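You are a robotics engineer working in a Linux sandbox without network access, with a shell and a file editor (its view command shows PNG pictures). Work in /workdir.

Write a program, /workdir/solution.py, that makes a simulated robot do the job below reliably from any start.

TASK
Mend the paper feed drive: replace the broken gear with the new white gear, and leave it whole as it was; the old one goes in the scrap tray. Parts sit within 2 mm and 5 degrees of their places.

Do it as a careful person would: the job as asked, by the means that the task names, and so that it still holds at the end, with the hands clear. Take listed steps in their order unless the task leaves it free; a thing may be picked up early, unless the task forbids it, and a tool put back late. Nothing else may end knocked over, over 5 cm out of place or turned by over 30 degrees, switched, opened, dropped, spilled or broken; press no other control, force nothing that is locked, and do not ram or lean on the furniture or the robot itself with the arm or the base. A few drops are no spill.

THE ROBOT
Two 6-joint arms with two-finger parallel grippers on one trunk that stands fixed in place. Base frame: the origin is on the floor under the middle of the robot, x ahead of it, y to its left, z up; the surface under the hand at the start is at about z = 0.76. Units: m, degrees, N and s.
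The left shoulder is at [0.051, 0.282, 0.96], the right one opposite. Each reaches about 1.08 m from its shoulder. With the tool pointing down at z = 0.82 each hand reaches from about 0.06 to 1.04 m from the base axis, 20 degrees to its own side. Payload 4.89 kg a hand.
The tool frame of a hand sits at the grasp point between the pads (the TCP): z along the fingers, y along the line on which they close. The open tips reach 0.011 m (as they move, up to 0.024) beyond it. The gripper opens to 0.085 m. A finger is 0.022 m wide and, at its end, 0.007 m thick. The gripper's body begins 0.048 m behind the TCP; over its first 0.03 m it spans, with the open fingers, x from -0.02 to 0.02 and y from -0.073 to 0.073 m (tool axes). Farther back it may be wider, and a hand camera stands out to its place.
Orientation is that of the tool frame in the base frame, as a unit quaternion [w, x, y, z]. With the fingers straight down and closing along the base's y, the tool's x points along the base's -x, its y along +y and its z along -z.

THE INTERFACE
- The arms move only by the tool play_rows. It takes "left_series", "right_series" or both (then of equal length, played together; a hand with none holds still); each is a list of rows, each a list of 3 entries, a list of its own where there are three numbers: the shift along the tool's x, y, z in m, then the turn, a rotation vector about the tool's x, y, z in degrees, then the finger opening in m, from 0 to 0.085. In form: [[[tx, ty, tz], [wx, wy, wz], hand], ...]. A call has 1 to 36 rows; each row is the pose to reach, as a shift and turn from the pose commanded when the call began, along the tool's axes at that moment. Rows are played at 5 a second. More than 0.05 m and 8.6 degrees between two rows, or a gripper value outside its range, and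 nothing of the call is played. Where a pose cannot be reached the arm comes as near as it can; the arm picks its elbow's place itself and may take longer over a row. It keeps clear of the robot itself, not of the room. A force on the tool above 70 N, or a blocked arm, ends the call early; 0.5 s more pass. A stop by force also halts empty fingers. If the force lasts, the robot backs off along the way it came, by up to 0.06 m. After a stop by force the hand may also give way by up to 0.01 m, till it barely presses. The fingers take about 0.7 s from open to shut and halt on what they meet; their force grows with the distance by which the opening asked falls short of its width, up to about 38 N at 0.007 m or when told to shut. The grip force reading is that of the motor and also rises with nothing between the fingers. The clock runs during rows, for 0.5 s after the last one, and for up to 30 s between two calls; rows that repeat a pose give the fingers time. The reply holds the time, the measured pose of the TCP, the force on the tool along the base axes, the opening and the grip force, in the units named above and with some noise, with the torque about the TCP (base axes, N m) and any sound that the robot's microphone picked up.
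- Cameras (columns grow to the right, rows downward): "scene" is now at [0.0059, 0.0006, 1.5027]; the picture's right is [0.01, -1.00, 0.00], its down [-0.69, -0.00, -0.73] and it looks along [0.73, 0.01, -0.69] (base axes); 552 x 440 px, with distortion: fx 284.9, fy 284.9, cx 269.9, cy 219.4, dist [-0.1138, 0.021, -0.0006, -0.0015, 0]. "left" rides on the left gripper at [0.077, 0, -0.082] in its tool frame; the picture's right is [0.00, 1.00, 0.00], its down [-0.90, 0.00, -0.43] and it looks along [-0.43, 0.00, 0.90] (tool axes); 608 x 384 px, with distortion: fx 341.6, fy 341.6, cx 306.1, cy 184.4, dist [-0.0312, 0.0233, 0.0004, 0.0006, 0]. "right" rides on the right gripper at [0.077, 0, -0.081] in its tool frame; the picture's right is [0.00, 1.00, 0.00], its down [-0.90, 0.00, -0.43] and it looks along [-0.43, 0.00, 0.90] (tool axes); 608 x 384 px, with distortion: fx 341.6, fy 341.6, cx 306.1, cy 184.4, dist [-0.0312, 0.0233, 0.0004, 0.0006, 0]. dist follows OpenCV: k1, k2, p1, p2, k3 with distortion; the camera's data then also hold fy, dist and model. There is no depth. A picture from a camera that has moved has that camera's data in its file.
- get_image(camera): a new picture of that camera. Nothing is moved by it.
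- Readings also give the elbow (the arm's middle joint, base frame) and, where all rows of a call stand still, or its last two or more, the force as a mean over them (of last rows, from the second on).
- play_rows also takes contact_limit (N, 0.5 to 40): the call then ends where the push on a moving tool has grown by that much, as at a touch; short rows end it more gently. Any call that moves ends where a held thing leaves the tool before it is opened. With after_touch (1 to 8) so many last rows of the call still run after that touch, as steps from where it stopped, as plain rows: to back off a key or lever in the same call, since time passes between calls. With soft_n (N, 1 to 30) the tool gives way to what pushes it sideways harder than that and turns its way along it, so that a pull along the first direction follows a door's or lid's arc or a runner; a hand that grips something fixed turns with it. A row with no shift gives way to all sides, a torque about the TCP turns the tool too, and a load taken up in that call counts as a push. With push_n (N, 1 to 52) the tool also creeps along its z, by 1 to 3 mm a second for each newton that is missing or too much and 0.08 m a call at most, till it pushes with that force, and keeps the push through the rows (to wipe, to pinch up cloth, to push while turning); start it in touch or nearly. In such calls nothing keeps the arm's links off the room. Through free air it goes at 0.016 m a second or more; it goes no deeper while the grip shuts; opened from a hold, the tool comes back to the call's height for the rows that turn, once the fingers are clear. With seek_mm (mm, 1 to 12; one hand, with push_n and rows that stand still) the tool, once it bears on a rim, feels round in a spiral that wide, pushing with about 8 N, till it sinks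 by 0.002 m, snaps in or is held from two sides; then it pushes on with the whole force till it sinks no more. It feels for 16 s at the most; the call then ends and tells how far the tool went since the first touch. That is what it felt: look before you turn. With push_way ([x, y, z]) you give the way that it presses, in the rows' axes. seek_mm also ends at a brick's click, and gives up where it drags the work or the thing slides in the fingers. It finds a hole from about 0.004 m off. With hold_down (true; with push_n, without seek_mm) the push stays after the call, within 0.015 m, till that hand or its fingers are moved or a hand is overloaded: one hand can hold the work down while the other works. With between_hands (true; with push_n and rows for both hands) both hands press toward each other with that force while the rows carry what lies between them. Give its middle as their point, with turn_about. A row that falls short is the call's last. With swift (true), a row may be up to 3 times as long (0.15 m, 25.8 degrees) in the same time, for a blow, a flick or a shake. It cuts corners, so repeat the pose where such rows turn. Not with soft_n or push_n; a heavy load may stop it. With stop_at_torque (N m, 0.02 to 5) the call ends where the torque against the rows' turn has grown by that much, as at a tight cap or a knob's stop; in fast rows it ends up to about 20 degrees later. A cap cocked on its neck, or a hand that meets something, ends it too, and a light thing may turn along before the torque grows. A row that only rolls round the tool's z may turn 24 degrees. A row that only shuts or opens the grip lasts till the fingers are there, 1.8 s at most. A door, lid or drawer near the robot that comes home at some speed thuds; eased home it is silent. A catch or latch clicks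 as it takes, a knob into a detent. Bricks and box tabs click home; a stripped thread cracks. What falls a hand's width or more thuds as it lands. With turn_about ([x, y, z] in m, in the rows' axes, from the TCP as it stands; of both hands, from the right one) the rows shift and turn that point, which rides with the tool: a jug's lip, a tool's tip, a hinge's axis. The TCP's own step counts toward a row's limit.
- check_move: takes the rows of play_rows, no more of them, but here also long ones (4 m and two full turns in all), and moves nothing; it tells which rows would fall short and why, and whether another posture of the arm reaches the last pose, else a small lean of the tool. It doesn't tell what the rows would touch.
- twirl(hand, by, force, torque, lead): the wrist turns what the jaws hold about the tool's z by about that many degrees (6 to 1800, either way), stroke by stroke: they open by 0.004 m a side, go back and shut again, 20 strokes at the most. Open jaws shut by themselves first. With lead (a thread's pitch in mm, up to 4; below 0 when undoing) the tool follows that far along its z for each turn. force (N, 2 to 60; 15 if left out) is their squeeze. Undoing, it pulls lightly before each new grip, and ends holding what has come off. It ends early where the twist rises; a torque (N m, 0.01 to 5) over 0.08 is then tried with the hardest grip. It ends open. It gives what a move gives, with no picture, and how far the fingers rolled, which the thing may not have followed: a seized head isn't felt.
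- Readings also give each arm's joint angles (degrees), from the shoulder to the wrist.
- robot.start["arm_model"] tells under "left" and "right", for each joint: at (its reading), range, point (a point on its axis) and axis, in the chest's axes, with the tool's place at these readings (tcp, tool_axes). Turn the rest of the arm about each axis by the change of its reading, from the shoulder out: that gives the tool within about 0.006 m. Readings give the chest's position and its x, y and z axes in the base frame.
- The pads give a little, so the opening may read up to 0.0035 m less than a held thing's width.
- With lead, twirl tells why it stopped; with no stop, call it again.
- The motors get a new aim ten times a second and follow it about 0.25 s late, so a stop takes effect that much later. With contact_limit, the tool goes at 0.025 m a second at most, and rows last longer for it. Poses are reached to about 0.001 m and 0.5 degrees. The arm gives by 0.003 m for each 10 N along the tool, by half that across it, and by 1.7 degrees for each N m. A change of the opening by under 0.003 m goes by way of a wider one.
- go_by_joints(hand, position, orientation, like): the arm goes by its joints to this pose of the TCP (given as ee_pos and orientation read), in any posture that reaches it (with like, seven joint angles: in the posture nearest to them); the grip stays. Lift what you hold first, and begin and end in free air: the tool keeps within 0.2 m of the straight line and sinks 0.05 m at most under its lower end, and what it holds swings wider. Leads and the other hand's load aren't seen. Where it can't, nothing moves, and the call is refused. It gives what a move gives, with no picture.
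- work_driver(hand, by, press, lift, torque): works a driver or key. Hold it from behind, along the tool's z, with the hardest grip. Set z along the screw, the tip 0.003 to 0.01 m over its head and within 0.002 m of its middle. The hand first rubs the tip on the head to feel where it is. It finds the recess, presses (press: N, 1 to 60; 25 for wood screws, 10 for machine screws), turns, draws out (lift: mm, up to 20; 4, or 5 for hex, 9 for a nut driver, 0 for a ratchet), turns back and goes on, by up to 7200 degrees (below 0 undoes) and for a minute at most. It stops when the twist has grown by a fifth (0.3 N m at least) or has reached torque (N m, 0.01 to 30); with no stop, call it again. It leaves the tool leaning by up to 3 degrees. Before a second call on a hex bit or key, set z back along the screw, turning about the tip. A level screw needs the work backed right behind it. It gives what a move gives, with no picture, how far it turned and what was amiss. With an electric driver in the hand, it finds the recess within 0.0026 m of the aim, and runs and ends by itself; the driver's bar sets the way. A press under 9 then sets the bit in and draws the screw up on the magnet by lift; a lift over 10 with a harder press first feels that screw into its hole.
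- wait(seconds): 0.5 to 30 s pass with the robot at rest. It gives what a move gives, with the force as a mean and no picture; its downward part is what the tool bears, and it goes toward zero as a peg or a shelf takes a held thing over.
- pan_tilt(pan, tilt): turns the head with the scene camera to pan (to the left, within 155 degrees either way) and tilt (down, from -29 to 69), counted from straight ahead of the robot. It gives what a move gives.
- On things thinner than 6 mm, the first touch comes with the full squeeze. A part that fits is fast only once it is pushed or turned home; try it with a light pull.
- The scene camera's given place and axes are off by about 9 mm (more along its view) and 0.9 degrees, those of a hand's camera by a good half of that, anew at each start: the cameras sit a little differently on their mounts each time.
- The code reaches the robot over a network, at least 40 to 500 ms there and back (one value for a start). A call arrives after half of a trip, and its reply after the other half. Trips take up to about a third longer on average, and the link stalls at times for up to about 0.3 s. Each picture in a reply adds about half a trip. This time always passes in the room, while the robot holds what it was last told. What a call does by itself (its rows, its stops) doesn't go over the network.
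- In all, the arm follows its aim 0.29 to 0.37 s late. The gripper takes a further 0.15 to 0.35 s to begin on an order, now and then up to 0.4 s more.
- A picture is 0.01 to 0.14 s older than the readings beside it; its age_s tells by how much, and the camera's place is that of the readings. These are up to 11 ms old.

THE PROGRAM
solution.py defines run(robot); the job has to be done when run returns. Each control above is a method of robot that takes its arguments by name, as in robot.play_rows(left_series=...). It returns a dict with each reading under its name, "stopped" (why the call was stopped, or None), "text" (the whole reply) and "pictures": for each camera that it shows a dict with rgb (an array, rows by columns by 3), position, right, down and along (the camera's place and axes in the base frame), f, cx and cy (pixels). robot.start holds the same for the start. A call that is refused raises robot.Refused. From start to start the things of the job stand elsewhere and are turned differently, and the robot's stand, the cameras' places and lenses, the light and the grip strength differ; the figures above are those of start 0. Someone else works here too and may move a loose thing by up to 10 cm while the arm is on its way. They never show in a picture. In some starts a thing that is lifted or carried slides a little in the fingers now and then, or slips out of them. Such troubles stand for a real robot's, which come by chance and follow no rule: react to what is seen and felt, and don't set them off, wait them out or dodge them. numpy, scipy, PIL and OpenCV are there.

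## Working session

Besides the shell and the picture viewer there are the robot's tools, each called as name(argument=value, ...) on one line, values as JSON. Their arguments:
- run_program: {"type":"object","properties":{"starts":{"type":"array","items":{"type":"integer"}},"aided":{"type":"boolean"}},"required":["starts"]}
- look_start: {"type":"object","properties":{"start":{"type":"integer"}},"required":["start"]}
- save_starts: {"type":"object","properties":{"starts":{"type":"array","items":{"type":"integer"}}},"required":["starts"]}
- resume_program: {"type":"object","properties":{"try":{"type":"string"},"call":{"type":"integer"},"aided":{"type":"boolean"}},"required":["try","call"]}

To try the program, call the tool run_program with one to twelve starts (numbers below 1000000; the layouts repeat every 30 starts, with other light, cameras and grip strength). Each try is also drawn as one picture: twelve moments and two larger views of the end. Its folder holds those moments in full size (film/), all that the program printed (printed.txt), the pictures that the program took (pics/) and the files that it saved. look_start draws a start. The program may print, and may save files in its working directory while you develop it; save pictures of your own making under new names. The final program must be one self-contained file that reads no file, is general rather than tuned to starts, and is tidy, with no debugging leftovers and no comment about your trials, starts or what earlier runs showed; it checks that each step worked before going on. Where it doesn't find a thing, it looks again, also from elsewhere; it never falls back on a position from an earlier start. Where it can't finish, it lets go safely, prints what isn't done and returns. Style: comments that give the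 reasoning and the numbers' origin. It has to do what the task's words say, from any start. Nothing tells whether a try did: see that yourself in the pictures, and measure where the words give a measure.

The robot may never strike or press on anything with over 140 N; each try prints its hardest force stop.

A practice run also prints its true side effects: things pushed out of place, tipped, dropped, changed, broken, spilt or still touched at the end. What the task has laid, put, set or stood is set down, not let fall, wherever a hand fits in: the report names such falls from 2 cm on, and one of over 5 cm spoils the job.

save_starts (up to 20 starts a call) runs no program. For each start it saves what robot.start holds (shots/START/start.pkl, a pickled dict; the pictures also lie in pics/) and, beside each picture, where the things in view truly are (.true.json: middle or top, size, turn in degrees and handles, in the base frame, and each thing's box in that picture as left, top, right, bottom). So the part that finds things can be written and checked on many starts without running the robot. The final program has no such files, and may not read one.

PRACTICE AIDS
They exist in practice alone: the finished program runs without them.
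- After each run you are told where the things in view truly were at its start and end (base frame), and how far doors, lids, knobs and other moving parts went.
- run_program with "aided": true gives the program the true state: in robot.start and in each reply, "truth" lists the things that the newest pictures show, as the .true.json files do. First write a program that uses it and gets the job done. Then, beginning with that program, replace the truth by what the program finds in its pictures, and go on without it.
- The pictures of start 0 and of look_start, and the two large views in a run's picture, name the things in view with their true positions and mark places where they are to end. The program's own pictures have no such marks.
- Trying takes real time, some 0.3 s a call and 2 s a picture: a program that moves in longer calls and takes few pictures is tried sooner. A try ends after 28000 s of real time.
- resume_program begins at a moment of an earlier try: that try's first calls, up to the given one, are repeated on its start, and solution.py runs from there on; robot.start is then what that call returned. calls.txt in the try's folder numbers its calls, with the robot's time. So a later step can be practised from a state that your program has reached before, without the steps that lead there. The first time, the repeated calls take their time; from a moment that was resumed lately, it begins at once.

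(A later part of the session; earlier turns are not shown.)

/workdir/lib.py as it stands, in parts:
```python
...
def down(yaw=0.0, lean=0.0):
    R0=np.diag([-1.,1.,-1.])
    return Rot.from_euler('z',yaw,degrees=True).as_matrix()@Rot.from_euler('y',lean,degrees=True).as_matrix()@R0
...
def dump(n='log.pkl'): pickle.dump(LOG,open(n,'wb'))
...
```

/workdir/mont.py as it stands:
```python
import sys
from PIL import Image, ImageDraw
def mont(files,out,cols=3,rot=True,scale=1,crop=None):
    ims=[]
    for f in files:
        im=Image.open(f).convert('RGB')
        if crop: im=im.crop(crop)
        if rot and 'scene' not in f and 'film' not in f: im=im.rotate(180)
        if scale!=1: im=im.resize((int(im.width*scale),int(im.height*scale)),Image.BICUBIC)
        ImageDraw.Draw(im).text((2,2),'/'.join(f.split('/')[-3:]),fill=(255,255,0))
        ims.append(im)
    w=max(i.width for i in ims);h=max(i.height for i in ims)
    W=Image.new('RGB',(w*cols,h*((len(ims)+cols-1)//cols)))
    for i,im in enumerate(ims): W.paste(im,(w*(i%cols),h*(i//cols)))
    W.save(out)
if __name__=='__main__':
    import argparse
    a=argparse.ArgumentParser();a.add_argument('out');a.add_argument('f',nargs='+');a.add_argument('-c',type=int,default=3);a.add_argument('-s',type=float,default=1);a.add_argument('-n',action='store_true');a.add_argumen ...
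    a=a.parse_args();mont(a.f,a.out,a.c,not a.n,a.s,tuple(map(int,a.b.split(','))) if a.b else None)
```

```bash
cd /workdir; cut -c1-230 runs/010_start0/printed.txt | sed 's/stopped in row.*as much as was asked//' | tail -52
```

```text
      blue gear [0.79, -0.013, 0.845] yaw -90.0 tilt 0 [0.832, 0.859]
      white gear [0.79, 0.016, 0.814] yaw -77.0 tilt 0 [0.803, 0.825]
      blue gear [0.79, -0.012, 0.816] yaw -78.0 tilt 0 [0.803, 0.83]
      white gear [0.79, 0.016, 0.814] yaw -77.0 tilt 0 [0.803, 0.825]
down t 284.6 p [ 6.718e-01 -2.000e-04  7.843e-01] err [ 0.8 -0.2 -0.7] rot [-0.08  0.08 -0.  ] F [ 0.3  0.2 -0.1] T [-0.02  0.04  0.02] w 0.0756 gf 0.0 stop False []
grip t 287.7 p [ 6.718e-01 -2.000e-04  7.847e-01] err [ 0.8 -0.2 -0.3] rot [-0.08  0.08 -0.  ] F [ 0.7  0.1 -0.8] T [-0.01 -0.02  0.02] w 0.0543 gf 38.1 stop False []
      clear gear cover [0.672, 0.0, 0.778] yaw -90.0 tilt 0 [0.76, 0.796]
      clear gear cover [0.672, 0.0, 0.863] yaw -90.0 tilt 0 [0.846, 0.881]
over t 293.7 p [0.7898 0.019  0.8696] err [-0.2 -1.  -0.4] rot [-0.08  0.08 -0.  ] F [-0.9  0.1 -0.3] T [ 0.02 -0.01 -0.04] w 0.0543 gf 37.6 stop False []
      clear gear cover [0.79, 0.019, 0.863] yaw -90.0 tilt 0 [0.845, 0.881]
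ready [0, 0] t 296.4 p [0.7899 0.0201 0.8402] err [-0.1  0.1  0.2] rot [-0.    0.16 -0.16] F [ 0.2 -0.2 -0.9] T [-0.02  0.04  0.02] w 0.0543 gf 37.4 stop False []
 touch t 299.1 p [0.7899 0.0197 0.8268] err [0. 0. 0.] rot [0. 0. 0.] F [ 1.3  1.3 -0.3] T [ 0.2  -0.39  0.02] w 0.0543 gf 37.6 stop True ['heard: snap', 'stopped in row 10 (left hand): the force on the tool changed by as much as 
 wait t 300.4 p [0.7899 0.0198 0.8268] err [0.  0.1 0. ] rot [-0.24  0.08  0.08] F [ 3.7  1.2 -2.8] T [ 0.32 -0.66 -0.07] w 0.0543 gf 37.6 stop False []
 push t 302.3 p [0.7899 0.0197 0.8267] err [-0.1 -0.3  4.7] rot [-0.24  0.08  0.08] F [2.5 2.6 6.2] T [-0.18 -0.09  0.16] w 0.0543 gf 37.7 stop False []
 wait t 303.6 p [0.7899 0.0198 0.8267] err [-0.1 -0.2  4.7] rot [-0.32  0.16  0.08] F [-0.5 -0.2  8.6] T [ 0.27 -0.44 -0.03] w 0.0543 gf 38.0 stop False []
      clear gear cover [0.79, 0.02, 0.82] yaw -90.0 tilt 0 [0.802, 0.838]
 up t 306.3 p [0.7899 0.0202 0.8374] err [-0.1  0.2  0.4] rot [-0.16  0.49  0.  ] F [-0.1  0.  -0.6] T [ 0.   -0.01  0.01] w 0.0543 gf 38.2 stop False ['heard: pop']
ready [0.0015, 0] t 307.7 p [0.791  0.0201 0.8402] err [-0.5  0.1  0.2] rot [-0.16 -0.    0.4 ] F [ 0.7 -0.3 -0.5] T [ 0.01  0.02 -0.04] w 0.0543 gf 38.1 stop False []
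 touch t 310.0 p [0.7904 0.02   0.8319] err [0. 0. 0.] rot [0. 0. 0.] F [ 0.   0.1 -0.9] T [ 0.01  0.02 -0.01] w 0.0543 gf 37.6 stop True ['; the c
 wait t 311.3 p [0.7909 0.0198 0.8323] err [ 0.5 -0.2  0.4] rot [ 0.32  0.16 -0.24] F [-2.8  0.2  0.1] T [-0.1   0.1  -0.11] w 0.0543 gf 37.7 stop False []
 push t 314.1 p [0.7903 0.0198 0.8267] err [-1.2 -0.2  4.7] rot [ 0.16 -0.   -0.16] F [-9.9  0.1 10.3] T [-0.18  0.08 -0.03] w 0.0543 gf 37.7 stop False ['heard: snap']
 wait t 315.4 p [0.7903 0.0197 0.8267] err [-1.2 -0.3  4.7] rot [ 0.16 -0.   -0.16] F [-11.5  -0.1  11.2] T [-0.16 -0.03 -0.06] w 0.0543 gf 38.0 stop False []
      clear gear cover [0.79, 0.02, 0.82] yaw -90.0 tilt 0 [0.802, 0.838]
 up t 318.1 p [0.793  0.0203 0.8368] err [ 1.5  0.3 -0.2] rot [ 0.49  0.   -0.  ] F [ 0.7 -0.2 -0.2] T [-0.05  0.03  0.02] w 0.0543 gf 37.7 stop False ['heard: pop']
ready [0, 0.0015] t 319.6 p [0.7911 0.0221 0.8401] err [1.1 0.6 0.1] rot [0.08 0.24 0.16] F [-0.1  0.9 -0.9] T [-0.01  0.01  0.  ] w 0.0543 gf 38.2 stop False []
 touch t 321.6 p [0.792  0.0218 0.8339] err [0. 0. 0.] rot [0. 0. 0.] F [-0.1  0.5  0.9] T [-0.06 -0.02  0.01] w 0.0543 gf 38.6 stop True ['; the c
 wait t 322.9 p [0.792  0.0216 0.8342] err [ 0.  -0.2  0.3] rot [ 0.4  -0.08 -0.08] F [-0.2  0.3  1.2] T [-0.07 -0.02  0.  ] w 0.0543 gf 37.5 stop False []
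 push t 326.3 p [0.7909 0.0223 0.8298] err [0.9 0.8 7.8] rot [-0.57 -0.24  0.16] F [-0.8  2.9 14.4] T [-0.52  0.07  0.06] w 0.0543 gf 37.4 stop False []
 wait t 327.6 p [0.7908 0.0222 0.8298] err [0.8 0.7 7.8] rot [-0.49 -0.32  0.16] F [-1.1  3.3 14. ] T [-0.47 -0.04  0.17] w 0.0543 gf 37.6 stop False []
      clear gear cover [0.791, 0.022, 0.823] yaw -90.0 tilt 3 [0.802, 0.845]
 up t 330.3 p [0.7884 0.0215 0.8363] err [-1.6 -0.  -0.7] rot [ 0.4  -0.08 -0.08] F [-0.5  0.6  0. ] T [0.01 0.01 0.01] w 0.0543 gf 37.6 stop False []
ready [0.003, 0] t 331.8 p [0.7917 0.0203 0.8394] err [-1.3  0.3 -0.6] rot [0.4  0.08 0.08] F [-0.1  0.2 -1.1] T [ 0.   -0.02  0.  ] w 0.0543 gf 37.4 stop False []
 touch t 333.7 p [0.7911 0.0202 0.8328] err [0. 0. 0.] rot [0. 0. 0.] F [-2.5 -0.2 -1.5] T [0.01 0.06 0.12] w 0.0543 gf 37.7 stop True ['; the comm
 wait t 335.0 p [0.7909 0.0202 0.833 ] err [-0.2  0.   0.2] rot [-0.16 -0.16 -0.08] F [-4.9  0.2 -1.3] T [-0.05  0.08  0.21] w 0.0543 gf 37.5 stop False []
 push t 338.2 p [0.791  0.0196 0.8292] err [0. 0. 0.] rot [0. 0. 0.] F [-6.5  1.6  1.9] T [0.   0.21 0.04] w 0.0543 gf 37.6 stop True ['; the comm
 wait t 339.5 p [0.791  0.0196 0.8293] err [0.  0.  0.1] rot [0. 0. 0.] F [-7.1  0.9  1.9] T [-0.03  0.18  0.05] w 0.0543 gf 37.7 stop False []
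      clear gear cover [0.791, 0.02, 0.823] yaw -90.0 tilt 3 [0.802, 0.844]
 up t 342.2 p [0.7932 0.0192 0.8442] err [ 2.2 -0.4 -0. ] rot [-0.08 -0.57 -0.33] F [ 0.1 -0.2  0. ] T [-0.02  0.01 -0.03] w 0.0543 gf 37.7 stop False []
ready [0, 0.003] t 343.7 p [0.7919 0.0234 0.8397] err [ 1.9  0.4 -0.3] rot [ 0.32 -0.65 -0.16] F [-0.1 -0.1  0.2] T [ 0.02 -0.01  0.02] w 0.0543 gf 37.9 stop False []
 touch t 345.5 p [0.7918 0.0236 0.8358] err [0. 0. 0.] rot [0. 0. 0.] F [ 0.3 -0.5  0.9] T [0.06 0.02 0.  ] w 0.0543 gf 37.2 stop True ['; the comm
 wait t 346.8 p [0.7918 0.0227 0.8362] err [ 0.  -0.9  0.4] rot [-0.32  0.   -0.  ] F [0.2 0.5 0.7] T [ 0.07  0.03 -0.03] w 0.0543 gf 37.5 stop False []
 push t 350.5 p [0.7902 0.0223 0.8297] err [ 0.2 -0.7  7.7] rot [-0.65  0.32  0.08] F [-1.8  1.1 15.3] T [-0.01  0.37  0.02] w 0.0543 gf 38.0 stop False []
 wait t 351.7 p [0.7902 0.0223 0.8296] err [ 0.2 -0.7  7.6] rot [-0.65  0.32  0.08] F [-1.2  1.3 14.8] T [0.01 0.35 0.05] w 0.0543 gf 38.3 stop False []
      clear gear cover [0.79, 0.023, 0.823] yaw -90.0 tilt 3 [0.802, 0.845]
 up t 354.4 p [0.7899 0.0226 0.8363] err [-0.1 -0.4 -0.7] rot [-0.49  0.   -0.  ] F [-0.4 -0.3 -0.5] T [0.04 0.03 0.03] w 0.0543 gf 37.8 stop False []
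ready [0, -0.0045] t 355.9 p [0.7901 0.0148 0.8396] err [ 0.1 -0.7 -0.4] rot [-0.16  0.   -0.16] F [ 0.6 -0.7 -0.3] T [ 0.    0.02 -0.02] w 0.0543 gf 37.6 stop False []
 touch t 357.8 p [0.7901 0.015  0.8363] err [0. 0. 0.] rot [0. 0. 0.] F [-0.6 -0.1  0.6] T [0.11 0.02 0.  ] w 0.0543 gf 37.3 stop True ['; the comm
 wait t 359.0 p [0.7901 0.0149 0.8363] err [ 0.  -0.1  0. ] rot [0. 0. 0.] F [ 0.3 -0.2  0.3] T [ 0.09 -0.01  0.  ] w 0.0543 gf 37.7 stop False []
 push t 362.9 p [0.7902 0.0142 0.8289] err [ 0.2 -1.3  6.9] rot [ 0.81 -0.    0.  ] F [-0.5 -2.1 13.3] T [0.58 0.15 0.04] w 0.0543 gf 37.9 stop False []
 wait t 364.2 p [0.7903 0.0143 0.8288] err [ 0.3 -1.2  6.8] rot [ 0.73 -0.08  0.08] F [-0.5 -2.8 14.3] T [0.52 0.17 0.03] w 0.0543 gf 37.5 stop False []
      clear gear cover [0.79, 0.014, 0.823] yaw -90.0 tilt 3 [0.802, 0.845]
 up t 366.9 p [0.7899 0.0154 0.8368] err [-0.1 -0.1 -0.2] rot [-0.24 -0.08 -0.  ] F [ 0.8  1.  -0.5] T [-0.01  0.02  0.01] w 0.0543 gf 37.0 stop False []
```

```bash
cd /workdir; cut -c1-230 runs/010_start0/printed.txt | head -10;  python3 mont.py pics/m1.png $(ls runs/010_start0/pics/*left.png | tail -n 15 | head -12)
```

```text
      white gear [0.79, 0.016, 0.814] yaw -77.0 tilt 0 [0.803, 0.825]
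down t 264.5 p [0.72   0.2685 0.7887] err [ 1.   0.5 -1.3] rot [ 0.   -0.16 -0.16] F [-0.1 -0.3 -0.3] T [-0.02 -0.01 -0.02] w 0.0565 gf 0.0 stop False []
grip t 266.9 p [0.7199 0.2685 0.7888] err [ 0.9  0.5 -1.2] rot [ 0.   -0.16 -0.16] F [0.6 0.4 0.8] T [0.   0.03 0.01] w 0.044 gf 37.9 stop False []
over t 273.1 p [ 0.7919 -0.0135  0.8688] err [ 1.9 -1.  -1.2] rot [ 0.   -0.16 -0.16] F [0.  0.  1.2] T [ 0.02 -0.01 -0.02] w 0.044 gf 38.0 stop False []
      blue gear [0.792, -0.014, 0.86] yaw -90.0 tilt 0 [0.846, 0.873]
      white gear [0.79, 0.016, 0.814] yaw -77.0 tilt 0 [0.803, 0.825]
touch t 276.5 p [ 0.79   -0.0128  0.8548] err [0. 0. 0.] rot [0. 0. 0.] F [0.  1.6 2.4] T [ 0.04 -0.01  0.  ] w 0.044 gf 37.5 stop True ['stopped in row 11 (left hand): the force on the tool changed by as much as was asked; the co
      blue gear [0.79, -0.013, 0.845] yaw -90.0 tilt 0 [0.832, 0.859]
      white gear [0.79, 0.016, 0.814] yaw -77.0 tilt 0 [0.803, 0.825]
      blue gear [0.79, -0.012, 0.816] yaw -78.0 tilt 0 [0.803, 0.83]
```

View /workdir/pics/m1.png

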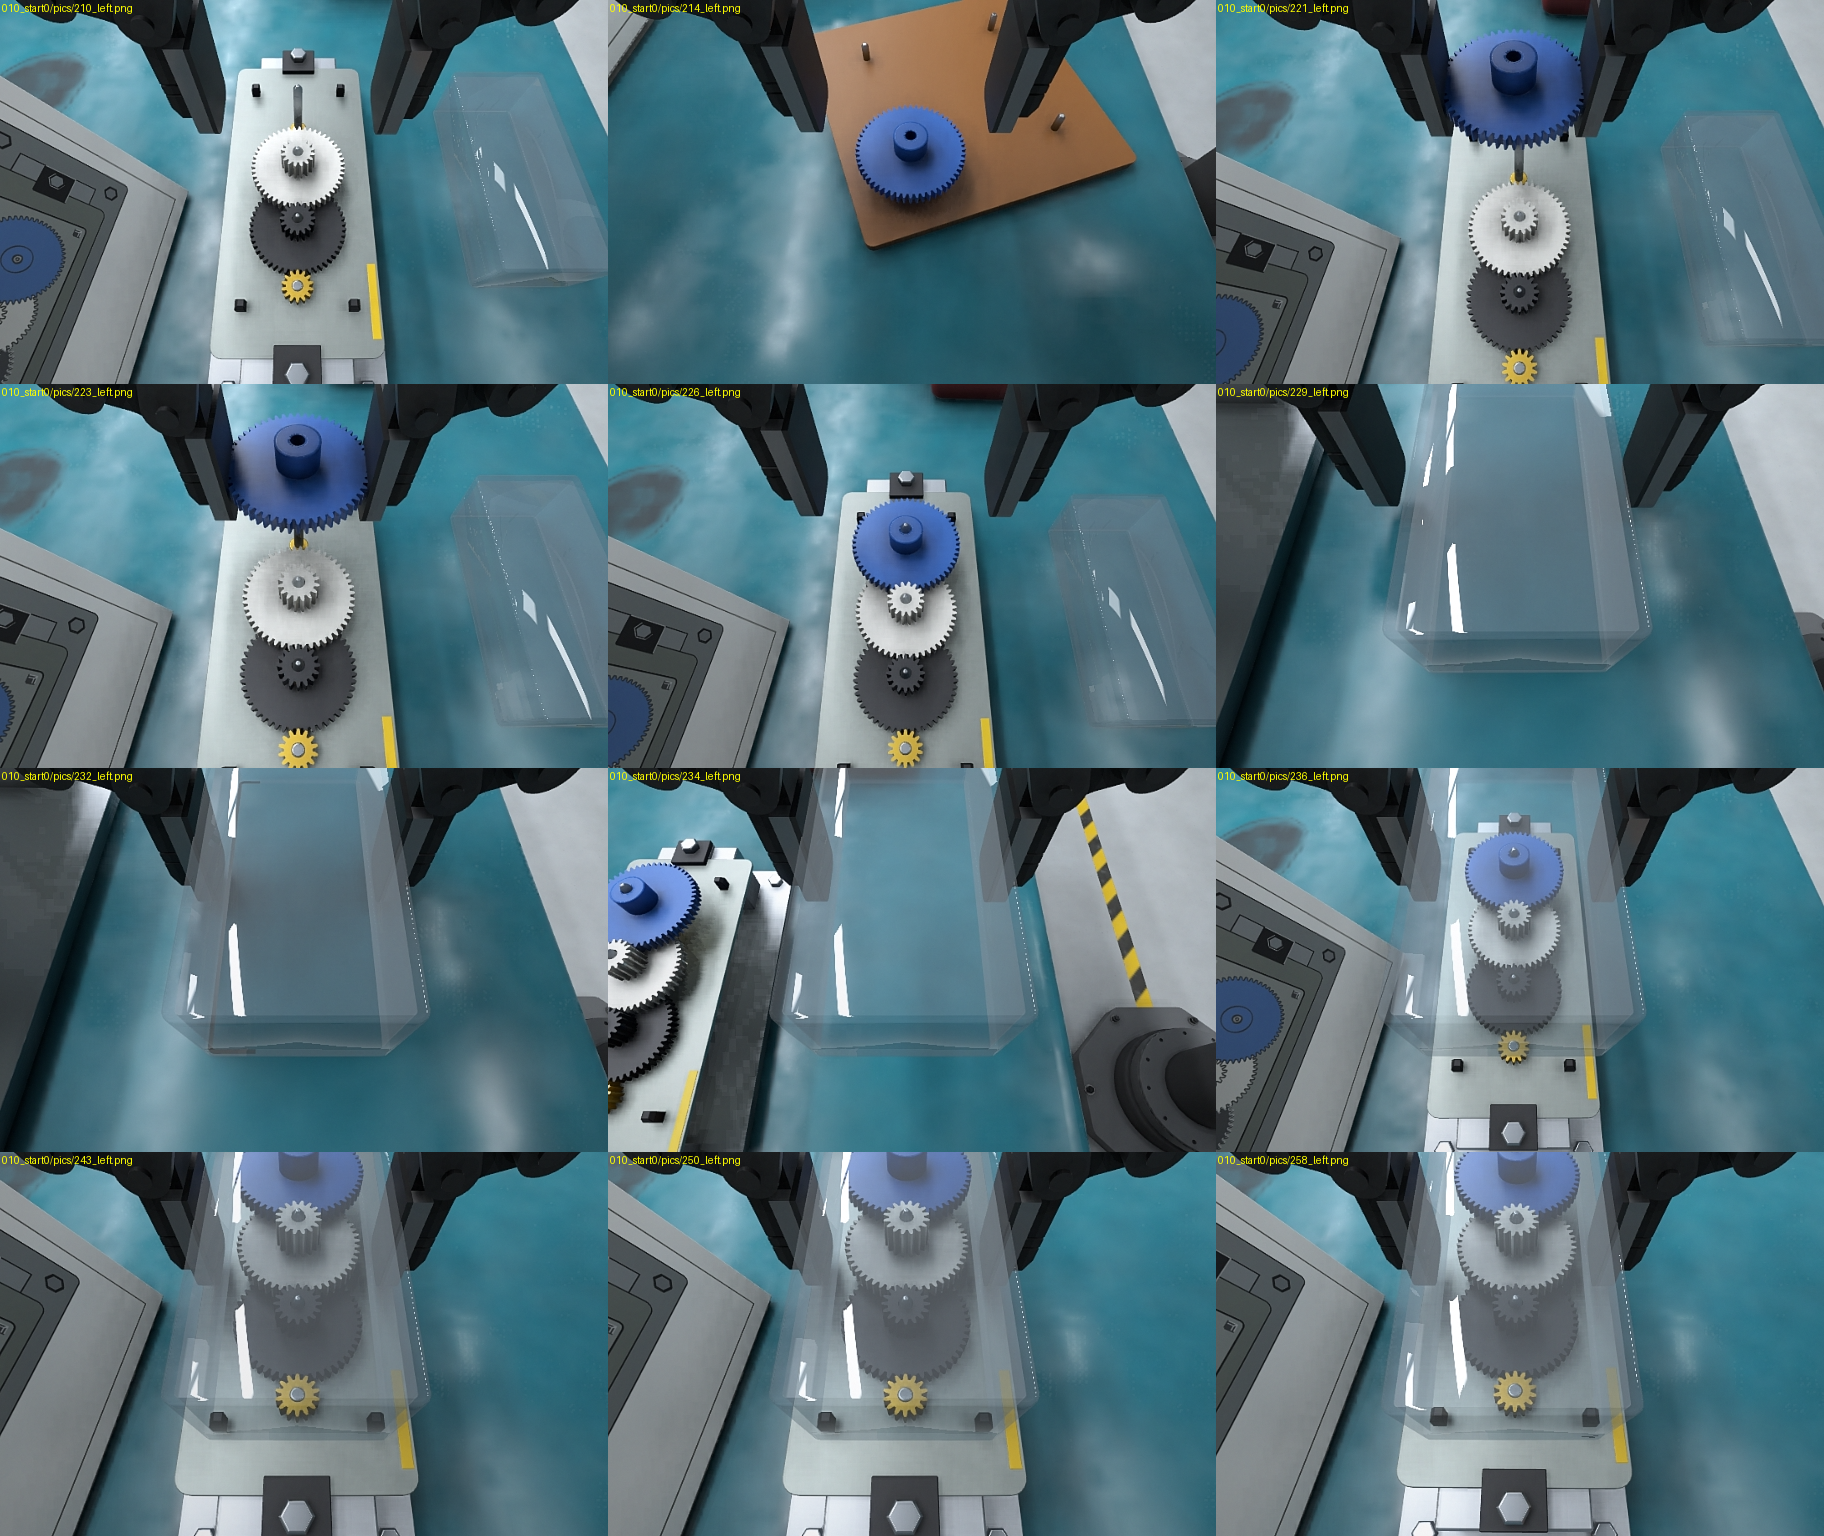

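```bash
cd /workdir; cat > reach.py <<'E'
from lib import *
import glob
def margin(side,p,R):
    sg=1 if side=='left' else -1
    base=np.array([0.06,0.42*sg,0.96]); z=R[:,2]
    W=p-0.242*z-base
    r=np.hypot(W[0],W[1]); a=np.arctan2(W[1],W[0])+sg*np.arcsin(0.133/r)
    n=np.array([-np.sin(a),np.cos(a),0]); u=np.array([np.cos(a),np.sin(a),0])
    a5=np.cross(z,n); a5/=np.linalg.norm(a5)
    Q=W-0.1*a5
    return 0.817-np.hypot(Q@u,Q[2])
def dl(yaw,lean): return down(yaw,-lean)
if __name__=='__main__':
  print(margin('left',np.array([0.4978,0.2578,1.1338]),down()),0.817-np.sqrt(.425**2+.392**2+2*.425*.392*np.cos(np.radians(97))))
  for s in range(20):
    T={}
    for c in ['scene','left','right']:
        for t in json.load(open(f'shots/{s}/pics/000_{c}.true.json'))['things']:
            if 'centre' in t: T[t['name']]=t
    P=lambda n,z:np.array(T[n]['centre'][:2]+[z])
    out=f'{s:2d} '
    def rad(side,p): return np.degrees(np.arctan2(p[1]-(0.42 if side=='left' else -0.42),p[0]-0.06))
    b=T['gear peg board'];pegs=[np.array(b['centre'][:2]+[0.82])+0.0537*np.array([np.cos(a),np.sin(a),0]) for a in np.radians(b['yaw']+np.array([45,135,225]))]
    for nm,src,dst in (('blue',P('blue gear',0.87),pegs),('white',P('broken gear',0.865),[P('white gear',0.82)]),('old',P('broken gear',0.865),[P('scrap tray',0.82)] if 'scrap tray' in T else [])):
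        if not dst: continue
        out+=' | '+nm
        for side in ('left','right'):
            out+=' '+side[0]+':'
            for lean in (0,10,20):
                m=min(margin(side,src,dl(-90 if side=='left' else 90,lean)),max(margin(side,q,dl(rad(side,q),lean)) for q in dst))
                out+='%4d'%(m*1000)
    print(out)
E
python3 reach.py
```

```text
0.27508573245761614 0.2750755266853092
 0  | blue l:  63  85 106 r:  34  77 116 | white l:  78  99 119 r:  62  84 105 | old l: -17  25  64 r:  62  84 105
 1  | blue l: 154 173 190 r: -87 -45  -6 | white l: 167 184 200 r: -49  -6  32 | old l: 108 152 191 r:  47  74  99
 2  | blue l:  -4  18  39 r: -30  12  51 | white l:  10  32  53 r:   9  52  79 | old l:-119 -76 -38 r:  42  61  79
 3  | blue l: 109 127 143 r:-123 -80 -41 | white l: 121 138 153 r: -73 -30   8
 4  | blue l:  -4  18  39 r: -30  12  51 | white l:  10  32  53 r:  -4  38  77 | old l:  10  32  53 r:  42  61  79
 5  | blue l:  37  61  84 r:  49  92 132 | white l:  53  76  97 r:  87 107 126 | old l: -29  13  52 r:  87 107 126
 6  | blue l: 109 127 143 r:-117 -74 -35 | white l: 121 138 153 r: -72 -29   9 | old l: 121 138 153 r:   7  33  57
 7  | blue l:  64  81  96 r:-124 -81 -42 | white l:  75  91 105 r: -93 -50 -11 | old l:  72  91 105 r: -32  -8  14
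 8  | blue l: 154 173 190 r: -75 -33   5 | white l: 167 184 200 r: -68 -25  13 | old l:  69 112 152 r:  47  74  99
 9  | blue l:  20  41  61 r: -79 -36   2 | white l:  34  54  73 r: -36   6  45
10  | blue l: 105 129 151 r:   4  47  86 | white l: 121 143 164 r:  50  93 132 | old l:  75 118 158 r: 104 128 150
11  | blue l:  87 107 126 r: -46  -3  35 | white l: 101 120 137 r:  -1  41  80 | old l: -32  10  49 r:  36  60  83
12  | blue l: -31  -6  16 r:  -8  34  73 | white l: -15   8  30 r:  41  80  96 | old l: -15   8  30 r:  63  80  96
13  | blue l:  64  81  96 r: -95 -52 -13 | white l:  75  91 105 r: -71 -28  10 | old l:  75  91 105 r: -32  -8  14
14  | blue l: -72 -49 -27 r:  15  41  55 | white l: -57 -34 -13 r:  17  33  48 | old l:-111 -68 -30 r:  17  33  48
15  | blue l:  78 103 127 r:  46  90 129 | white l:  95 119 142 r:  82 125 165 | old l:  79 119 142 r: 130 151 172
16  | blue l:  63  85 106 r: -15  27  66 | white l:  78  99 119 r:  14  57  96 | old l:   5  48  87 r:  62  84 105
17  | blue l:  -4  18  39 r:   3  46  85 | white l:  10  32  53 r:  42  61  79 | old l:-102 -59 -20 r:  42  61  79
18  | blue l:  -4  18  39 r:  31  71  88 | white l:  10  32  53 r:  42  61  79 | old l:-105 -62 -23 r:  42  61  79
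19  | blue l:  63  85 106 r:  -1  42  81 | white l:  78  99 119 r:  32  76 105 | old l:  78  99 119 r:  62  84 105
```

```bash
cd /workdir; cat > z1.py <<'E'
from vis import *
A=pickle.load(open('runs/006_start0/log.pkl','rb'));B=pickle.load(open('runs/007_start0/log.pkl','rb'))
print([(i,e['tag']) for i,e in enumerate(A)]);print([(i,e['tag']) for i,e in enumerate(B)])
def z(e,box,s):
    im=e['pic']['rgb'][::-1,::-1][box[1]:box[3],box[0]:box[2]]
    return cv2.resize(im,None,fx=s,fy=s,interpolation=cv2.INTER_CUBIC)
b=(200,20,400,170)
top=np.hstack([z(A[2],b,4),z(B[-1],b,4)])
bot=np.hstack([z(B[4],(200,110,400,260),4),z(B[-3],(200,100,400,250),4)])
cv2.imwrite('pics/m1.png',np.vstack([top,bot])[...,::-1])
E
python3 z1.py
```

```text
[(0, 'over blue'), (1, 'blue held'), (2, 'blue held'), (3, 'blue held'), (4, 'blue held'), (5, 'blue peg'), (6, 'over broken'), (7, 'broken held'), (8, 'broken held'), (9, 'broken held')]
[(0, 'broken held'), (1, 'tray'), (2, 'bare'), (3, 'bare'), (4, 'bare'), (5, 'bare'), (6, 'bare'), (7, 'over white'), (8, 'white held'), (9, 'white held')]
```

View /workdir/pics/m1.png

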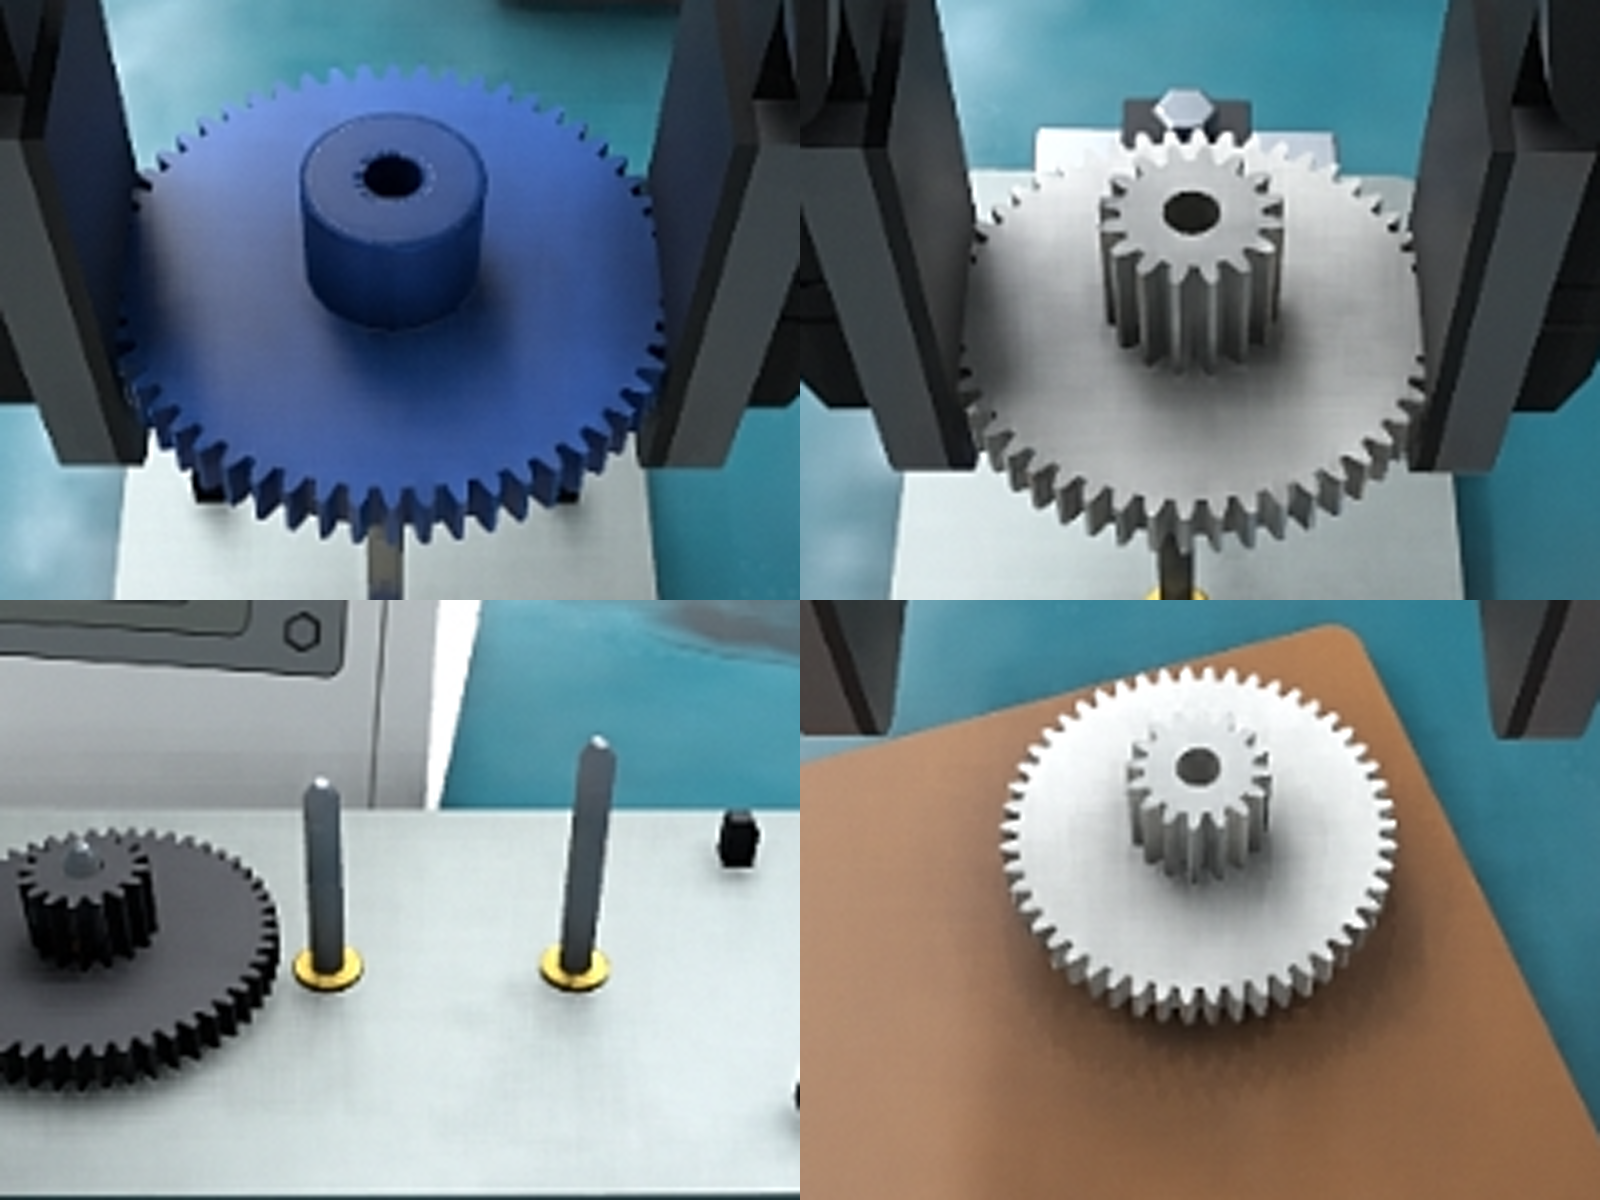

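```bash
cd /workdir; cat > v_core.py <<'E'
import cv2
import numpy as np
from scipy.optimize import least_squares
from scipy.spatial.transform import Rotation

MM = 0.001
UP = np.array([0.0, 0.0, 1.0])


# ---------------------------------------------------------------- geometry

def turn(axis, degrees):
    return Rotation.from_rotvec(np.radians(degrees) * np.asarray(axis, float)).as_matrix()


def unit(v):
    return v / np.maximum(np.linalg.norm(v, axis=-1, keepdims=True), 1e-12)


def wrap(angle, period=360.0):
    return (angle + period / 2) % period - period / 2


class Pose:
    """A frame: a * b chains two frames, pose(points) maps points out of it."""

    def __init__(self, p=(0, 0, 0), R=np.eye(3)):
        self.p, self.R = np.array(p, float), np.array(R, float)

    def __mul__(self, other):
        return Pose(self(other.p), self.R @ other.R)

    def __call__(self, points):
        return np.asarray(points, float) @ self.R.T + self.p

    def inv(self):
        return Pose(-self.R.T @ self.p, self.R.T)

    def moved(self, shift):
        return Pose(self.p + shift, self.R)

    def nudged(self, step):
        """Shifted by step[:3] (mm) and turned about its origin by step[3:] (degrees)."""
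        spin = Rotation.from_rotvec(step[3:], degrees=True).as_matrix()
        return Pose(self.p + step[:3] * MM, spin @ self.R)

    @property
    def yaw(self):
        return np.degrees(np.arctan2(self.R[1, 0] - self.R[0, 1], self.R[0, 0] + self.R[1, 1]))

    @property
    def tilt(self):
        return np.degrees(np.arccos(np.clip(self.R[2, 2], -1, 1)))


def flat(x, y, z, yaw=0.0):
    return Pose((x, y, z), turn(UP, yaw))


def corners(low, high):
    return np.array([[x, y, z] for x in (low[0], high[0]) for y in (low[1], high[1])
                     for z in (low[2], high[2])]) * MM


def circle(radius, z, count=24):
    a = np.arange(count) * 2 * np.pi / count
    return np.column_stack([radius * np.cos(a), radius * np.sin(a), np.full(count, z)]) * MM


# ---------------------------------------------------------------- pictures

# The hand camera in the tool frame as specified (its axes: right, down, along).
CAMERA = Pose((0.077, 0, -0.082), turn((0, 1, 0), -25.5) @ turn(UP, 90))


class View:
    """One hand-camera picture. `mount` corrects the camera's stated place on the hand."""

    def __init__(self, picture, opening, mount):
        self.rgb = np.asarray(picture["rgb"], np.float32)
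        self.smooth = cv2.GaussianBlur(self.rgb, (0, 0), 0.6)
        self.K = np.array([[picture["f"], 0, picture["cx"]],
                           [0, picture.get("fy", picture["f"]), picture["cy"]], [0, 0, 1]])
        self.dist = np.array(picture.get("dist", np.zeros(5)), float)
        axes = np.column_stack([picture["right"], picture["down"], picture["along"]])
        self.stated = Pose(picture["position"], Rotation.from_matrix(axes).as_matrix())
        self.tool = self.stated * CAMERA.inv()
        self.remount(mount)
        self.hidden = self.silhouette([self.tool(part) for part in finger_hulls(opening)], 9)

    def remount(self, mount):
        self.camera = self.stated * Pose().nudged(mount)

    def project(self, points):
        q = (points - self.camera.p) @ self.camera.R
        depth = np.maximum(q[..., 2], 0.01)
        x, y = np.clip(q[..., 0] / depth, -2, 2), np.clip(q[..., 1] / depth, -2, 2)
        k1, k2, p1, p2, k3 = self.dist
        r = x * x + y * y
        gain = 1 + r * (k1 + r * (k2 + r * k3))
        u = x * gain + 2 * p1 * x * y + p2 * (r + 2 * x * x)
        v = y * gain + 2 * p2 * x * y + p1 * (r + 2 * y * y)
        return np.stack([self.K[0, 0] * u + self.K[0, 2], self.K[1, 1] * v + self.K[1, 2]], -1)

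    def on_level(self, pixels, z):
        """Where the rays through these pixels meet the height z."""
        xy = cv2.undistortPoints(np.asarray(pixels, float).reshape(-1, 1, 2), self.K, self.dist)
        rays = np.column_stack([xy.reshape(-1, 2), np.ones(len(xy))]) @ self.camera.R.T
        return self.camera.p + rays * ((z - self.camera.p[2]) / np.minimum(rays[:, 2:], -0.05))

    def sample(self, pixels, image=None):
        image = self.smooth if image is None else image
        count = pixels.size // 2
        grid = np.resize(pixels.astype(np.float32), (count // 1024 + 1, 1024, 2))
        values = cv2.remap(image, grid, None, cv2.INTER_LINEAR, borderMode=cv2.BORDER_REPLICATE)
        return values.reshape(-1, *image.shape[2:])[:count].reshape(pixels.shape[:-1] + image.shape[2:])

    def silhouette(self, hulls, margin):
        mask = np.zeros(self.rgb.shape[:2], np.uint8)
        for hull in hulls:
            cv2.fillConvexPoly(mask, cv2.convexHull(np.round(self.project(hull)).astype(np.int32)), 1)
        return cv2.dilate(mask, np.ones((margin, margin), np.uint8))

    def shows(self, pixels, mask=None):
        mask = self.hidden if mask is None else mask
        u, v = np.round(pixels[..., 0]).astype(int), np.round(pixels[..., 1]).astype(int)
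        h, w = mask.shape
        inside = (u > 2) & (u < w - 3) & (v > 2) & (v < h - 3)
        return inside & (mask[np.clip(v, 0, h - 1), np.clip(u, 0, w - 1)] == 0)


def tip_reach(opening):
    """How far the finger tips stand beyond the TCP: 11 mm open, 24 mm shut, on an arc."""
    return 0.024 - 0.013 * (max(opening - 0.01, 0) / 0.075) ** 2


def finger_hulls(opening):
    """Pad and linkage of each finger as convex hulls in the tool frame."""
    y, z = opening / 2 / MM, tip_reach(opening) / MM
    tip = corners((-11, y, z - 1), (11, y + 7, z))
    root = corners((-11, y, z - 45), (11, y + 16, z - 22))
    knuckle = corners((-20, y + 2, -70), (20, 73, z - 50))
    return [np.vstack(part) * (1, side, 1) for part in ((tip, root), (root, knuckle)) for side in (1, -1)]


# ---------------------------------------------------------------- fitting edge models
# A model gives, for a camera at `eye` (in the thing's own frame), rows of six numbers:
# a point on an edge and the edge's direction.

def line(a, b, step=2.0):
    a, b = np.array(a, float), np.array(b, float)
    count = max(1, round(np.linalg.norm(b - a) / step))
    points = a + (b - a) * ((np.arange(count) + 0.5) / count)[:, None]
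    return np.hstack([points * MM, np.tile(unit(b - a), (count, 1))])


def ring(radius, z, count):
    points = circle(radius, z, count)
    return np.hstack([points, unit(np.cross(UP, points))])


def frame_edges(half_x, half_y, z, trim, step=2.0):
    """The four straight sides of a rectangle, `trim` short of its corners."""
    return np.vstack([line((s * half_x, trim - half_y, z), (s * half_x, half_y - trim, z), step) for s in (1, -1)]
                     + [line((trim - half_x, s * half_y, z), (half_x - trim, s * half_y, z), step) for s in (1, -1)])


def find_edges(view, pose, edges, reach, mask, run=1.0):
    """For each model point, the colour step across its edge that is nearest and clearest.

    Returns the model points in view, their edge normals, the pixels found and a weight
    that grows from 0 to 1 as the step rises out of the picture's grain."""
    points = pose(edges[:, :3])
    pixels = view.project(points)
    along = unit(view.project(points + 0.2 * MM * edges[:, 3:] @ pose.R.T) - pixels)
    seen = view.shows(pixels, mask)
    pixels, along = pixels[seen], along[seen]
    normal = along[:, ::-1] * (1, -1)
    offsets = np.arange(-reach - 1, reach + 1.01, 0.5)
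    grid = (pixels[:, None, None] + offsets[:, None, None] * normal[:, None, None]
            + np.linspace(-run, run, 2 * int(np.ceil(run)) + 1)[:, None] * along[:, None, None])
    profile = view.sample(grid).mean(2)
    slope = np.linalg.norm(profile[:, 2:] - profile[:, :-2], axis=-1)
    left, mid, right = slope[:, :-2], slope[:, 1:-1], slope[:, 2:]
    offsets = offsets[2:-2]
    clear = mid / (mid + 6.0) * ((mid >= left) & (mid > right))
    best = np.argmax(clear * np.exp(-0.5 * (offsets / (0.7 * reach)) ** 2), axis=1)
    pick = np.arange(len(best)), best
    bend = np.minimum(left[pick] - 2 * mid[pick] + right[pick], -1e-6)
    offset = offsets[best] + np.clip(0.25 * (left[pick] - right[pick]) / bend, -0.25, 0.25)
    return edges[seen, :3], normal, pixels + offset[:, None] * normal, clear[pick]


def misfit(view, pose, match):
    points, normal, found, _ = match
    return np.sum((view.project(pose(points)) - found) * normal, axis=1)
E
cat > dim1.py <<'E'
from v_core import *
import pickle
np.set_printoptions(suppress=True,linewidth=200,precision=2)
L=[e for e in pickle.load(open('runs/005_start0/log.pkl','rb')) if e['tag']=='open']+[e for e in pickle.load(open('runs/007_start0/log.pkl','rb')) if e['tag']=='bare']
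m=np.load('m0.npy'); m=np.r_[m[:3]*1000,np.degrees(m[3:])]
V=[View(e['pic'],e['w'],m) for e in L]
P0=dict(px=34,py=75,pt=2,cx=9,c0=70,c1=86,cz=3,l0=-33.5,l1=-30,l2=37.5,l3=67.5,bx=44,by=95,bz=-36,sx=22,sy=86,sz=-2)
names=list(P0)
def model(P,eye):
    E=[];
    def add(n,a,b,k): 
        a=np.array(a,float);b=np.array(b,float)
        E.append(np.hstack([(a+(b-a)*((np.arange(k)+.5)/k)[:,None])*MM,np.tile(unit(b-a),(k,1))]))
    for s in (1,-1):
        if s*eye[0]<0.036: add('p',(s*P['px'],-69,0),(s*P['px'],69,0),50)
        else: add('p',(s*P['px'],-69,-P['pt']),(s*P['px'],69,-P['pt']),50);add('p',(s*P['px'],-69,0),(s*P['px'],69,0),50)
        for t in (1,-1):
            if s*eye[1]<0.077: add('p',(t*12,s*P['py'],0),(t*28,s*P['py'],0),8)
            z=P['cz'] if t*eye[0]<0.009 else 0
            add('c',(t*P['cx'],s*71,z),(t*P['cx'],s*(85 if z else 74.5),z),7)
        add('c',(-8,s*P['c0'],P['cz'] if s*eye[1]>0.07 else 0),(8,s*P['c0'],P['cz'] if s*eye[1]>0.07 else 0),8)
    add('l',(P['l1'],39,0),(P['l1'],66,0),14)
    for k in ('l2','l3'): add('l',(-33,P[k],0),(-30.7,P[k],0),3)
    return np.vstack(E)
pose=flat(0.79,0.0195,0.803,0.3)
P=dict(P0)
free=['px','py','pt','cx','c0','cz','l1','l2','l3']
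for it,reach in enumerate((6,4,3,2,2,1.5,1.5)):
    M=[];I=[]
    for v in V:
        eye=pose.inv()(v.camera.p); E=model(P,eye)
        hull=[pose(np.vstack([circle(22,14),circle(22,19),circle(7,31)])+[0,-0.0325,0]),pose(np.vstack([circle(20,8),circle(20,13),circle(7,26)])+[0,-0.004,0])]
        mask=v.hidden|v.silhouette(hull,7)
        seen=v.shows(v.project(pose(E[:,:3])),mask)
        M.append(find_edges(v,pose,E,reach,mask,2));I.append((eye,seen))
    def res(x):
        Q=dict(P); 
        if it>1: Q.update({k:P[k]+d for k,d in zip(free,x[12:])})
        ps=pose.nudged(x[6:12]);r=[]
        for v,mt,(eye,seen) in zip(V,M,I):
            v.remount(m+x[:6]); r.append(misfit(v,ps,(model(Q,eye)[seen,:3],)+mt[1:])*mt[3])
        return np.concatenate(r+[x*0.01])
    r=least_squares(res,np.zeros(12+len(free)),loss='cauchy',f_scale=reach/8);x=r.x
    res(x);m=m+x[:6];pose=pose.nudged(x[6:12]);P.update({k:P[k]+d for k,d in zip(free,x[12:])})
    print(reach,m,pose.p*1000,Rotation.from_matrix(pose.R).as_rotvec(degrees=True),np.median(abs(r.fun)).round(3),{k:round(float(P[k]),2) for k in free})
np.save('m1.npy',m); pickle.dump((pose.p,pose.R),open('pose0.pkl','wb'))
for v,mt in zip(V,M):
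    rr=least_squares(lambda x:misfit(v,pose.nudged(x),mt)*mt[3],np.zeros(6),loss='cauchy',f_scale=0.2)
    print(rr.x,np.median(abs(rr.fun)).round(3))
out=[]
for i in (1,2,4,13):
    v=V[i];im=cv2.resize(v.rgb.astype(np.uint8),None,fx=1.5,fy=1.5,interpolation=cv2.INTER_CUBIC)
    cs,_=cv2.findContours(cv2.resize(v.hidden,None,fx=1.5,fy=1.5),0,1);cv2.drawContours(im,cs,-1,(255,0,255),1)
    for p,e in zip(v.project(pose(M[i][0])),misfit(v,pose,M[i])):
        cv2.circle(im,tuple(np.round(((p+.5)*1.5-.5)*16).astype(int)),16,(0,255,0) if abs(e)<0.4 else (255,0,0),-1,16,4)
    out.append(im[::-1,::-1])
cv2.imwrite('pics/m1.png',np.vstack([np.hstack(out[:2]),np.hstack(out[2:])])[...,::-1])
E
python3 dim1.py
```

```text
6 [-0.84 -3.8   2.98  0.25 -0.21 -0.44] [790.15  19.29 802.85] [-0.28  0.91  0.15] 0.412 {'px': 34.0, 'py': 75.0, 'pt': 2.0, 'cx': 9.0, 'c0': 70.0, 'cz': 3.0, 'l1': -30.0, 'l2': 37.5, 'l3': 67.5}
4 [-0.8  -3.67  3.59  0.33 -0.21 -0.47] [790.2   19.22 802.36] [-0.21  0.89  0.2 ] 0.357 {'px': 34.0, 'py': 75.0, 'pt': 2.0, 'cx': 9.0, 'c0': 70.0, 'cz': 3.0, 'l1': -30.0, 'l2': 37.5, 'l3': 67.5}
3 [-1.11 -4.44  2.5   0.2  -0.13 -0.36] [789.99  19.13 801.76] [-0.07  0.2   0.22] 0.244 {'px': 34.22, 'py': 75.81, 'pt': 1.87, 'cx': 9.04, 'c0': 70.97, 'cz': 2.65, 'l1': -29.88, 'l2': 38.4, 'l3': 68.76}
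2 [-1.07 -4.49  2.34  0.2  -0.15 -0.28] [789.92  19.14 801.75] [-0.08  0.03  0.14] 0.215 {'px': 34.21, 'py': 75.89, 'pt': 1.95, 'cx': 9.02, 'c0': 71.06, 'cz': 2.69, 'l1': -29.85, 'l2': 38.45, 'l3': 68.91}
2 [-1.07 -4.53  2.21  0.19 -0.15 -0.26] [789.91  19.14 801.73] [-0.08 -0.01  0.13] 0.211 {'px': 34.23, 'py': 75.95, 'pt': 1.91, 'cx': 9.03, 'c0': 71.11, 'cz': 2.7, 'l1': -29.87, 'l2': 38.49, 'l3': 68.96}
1.5 [-1.07 -4.47  2.19  0.21 -0.15 -0.23] [789.91  19.15 801.75] [-0.08 -0.03  0.09] 0.196 {'px': 34.22, 'py': 75.96, 'pt': 1.91, 'cx': 9.03, 'c0': 71.13, 'cz': 2.72, 'l1': -29.86, 'l2': 38.48, 'l3': 68.99}
1.5 [-1.06 -4.46  2.18  0.21 -0.15 -0.22] [789.9   19.15 801.75] [-0.08 -0.04  0.08] 0.193 {'px': 34.22, 'py': 75.97, 'pt': 1.91, 'cx': 9.02, 'c0': 71.13, 'cz': 2.73, 'l1': -29.86, 'l2': 38.48, 'l3': 68.99}
[-0.09 -0.43 -0.32  0.6   0.41  0.2 ] 0.114
[ 0.06 -0.04  0.03  0.07  0.13  0.02] 0.124
[ 0.12  0.05 -0.14 -0.09 -0.03 -0.04] 0.106
[ 0.07 -0.3   0.13  0.25  0.    0.06] 0.127
[-0.07 -0.16  0.36  0.13  0.   -0.  ] 0.103
[ 0.01  0.05  0.14  0.   -0.21  0.03] 0.195
[ 0.01  0.02  0.16 -0.08 -0.04  0.02] 0.16
[ 0.03 -0.26 -0.14  0.08 -0.06  0.01] 0.085
[ 0.27  0.01  0.92 -0.67 -0.19  0.07] 0.162
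[ 0.1   0.45  0.47  0.05 -0.35  0.01] 0.087
[-0.07 -0.18  0.09  0.23  0.14  0.08] 0.147
[-0.01  0.36  0.11 -0.14 -0.23 -0.09] 0.13
[-0.11 -0.04  0.08  0.27  0.08  0.14] 0.093
[ 0.02  0.33 -0.01  0.03  0.03  0.01] 0.093
```

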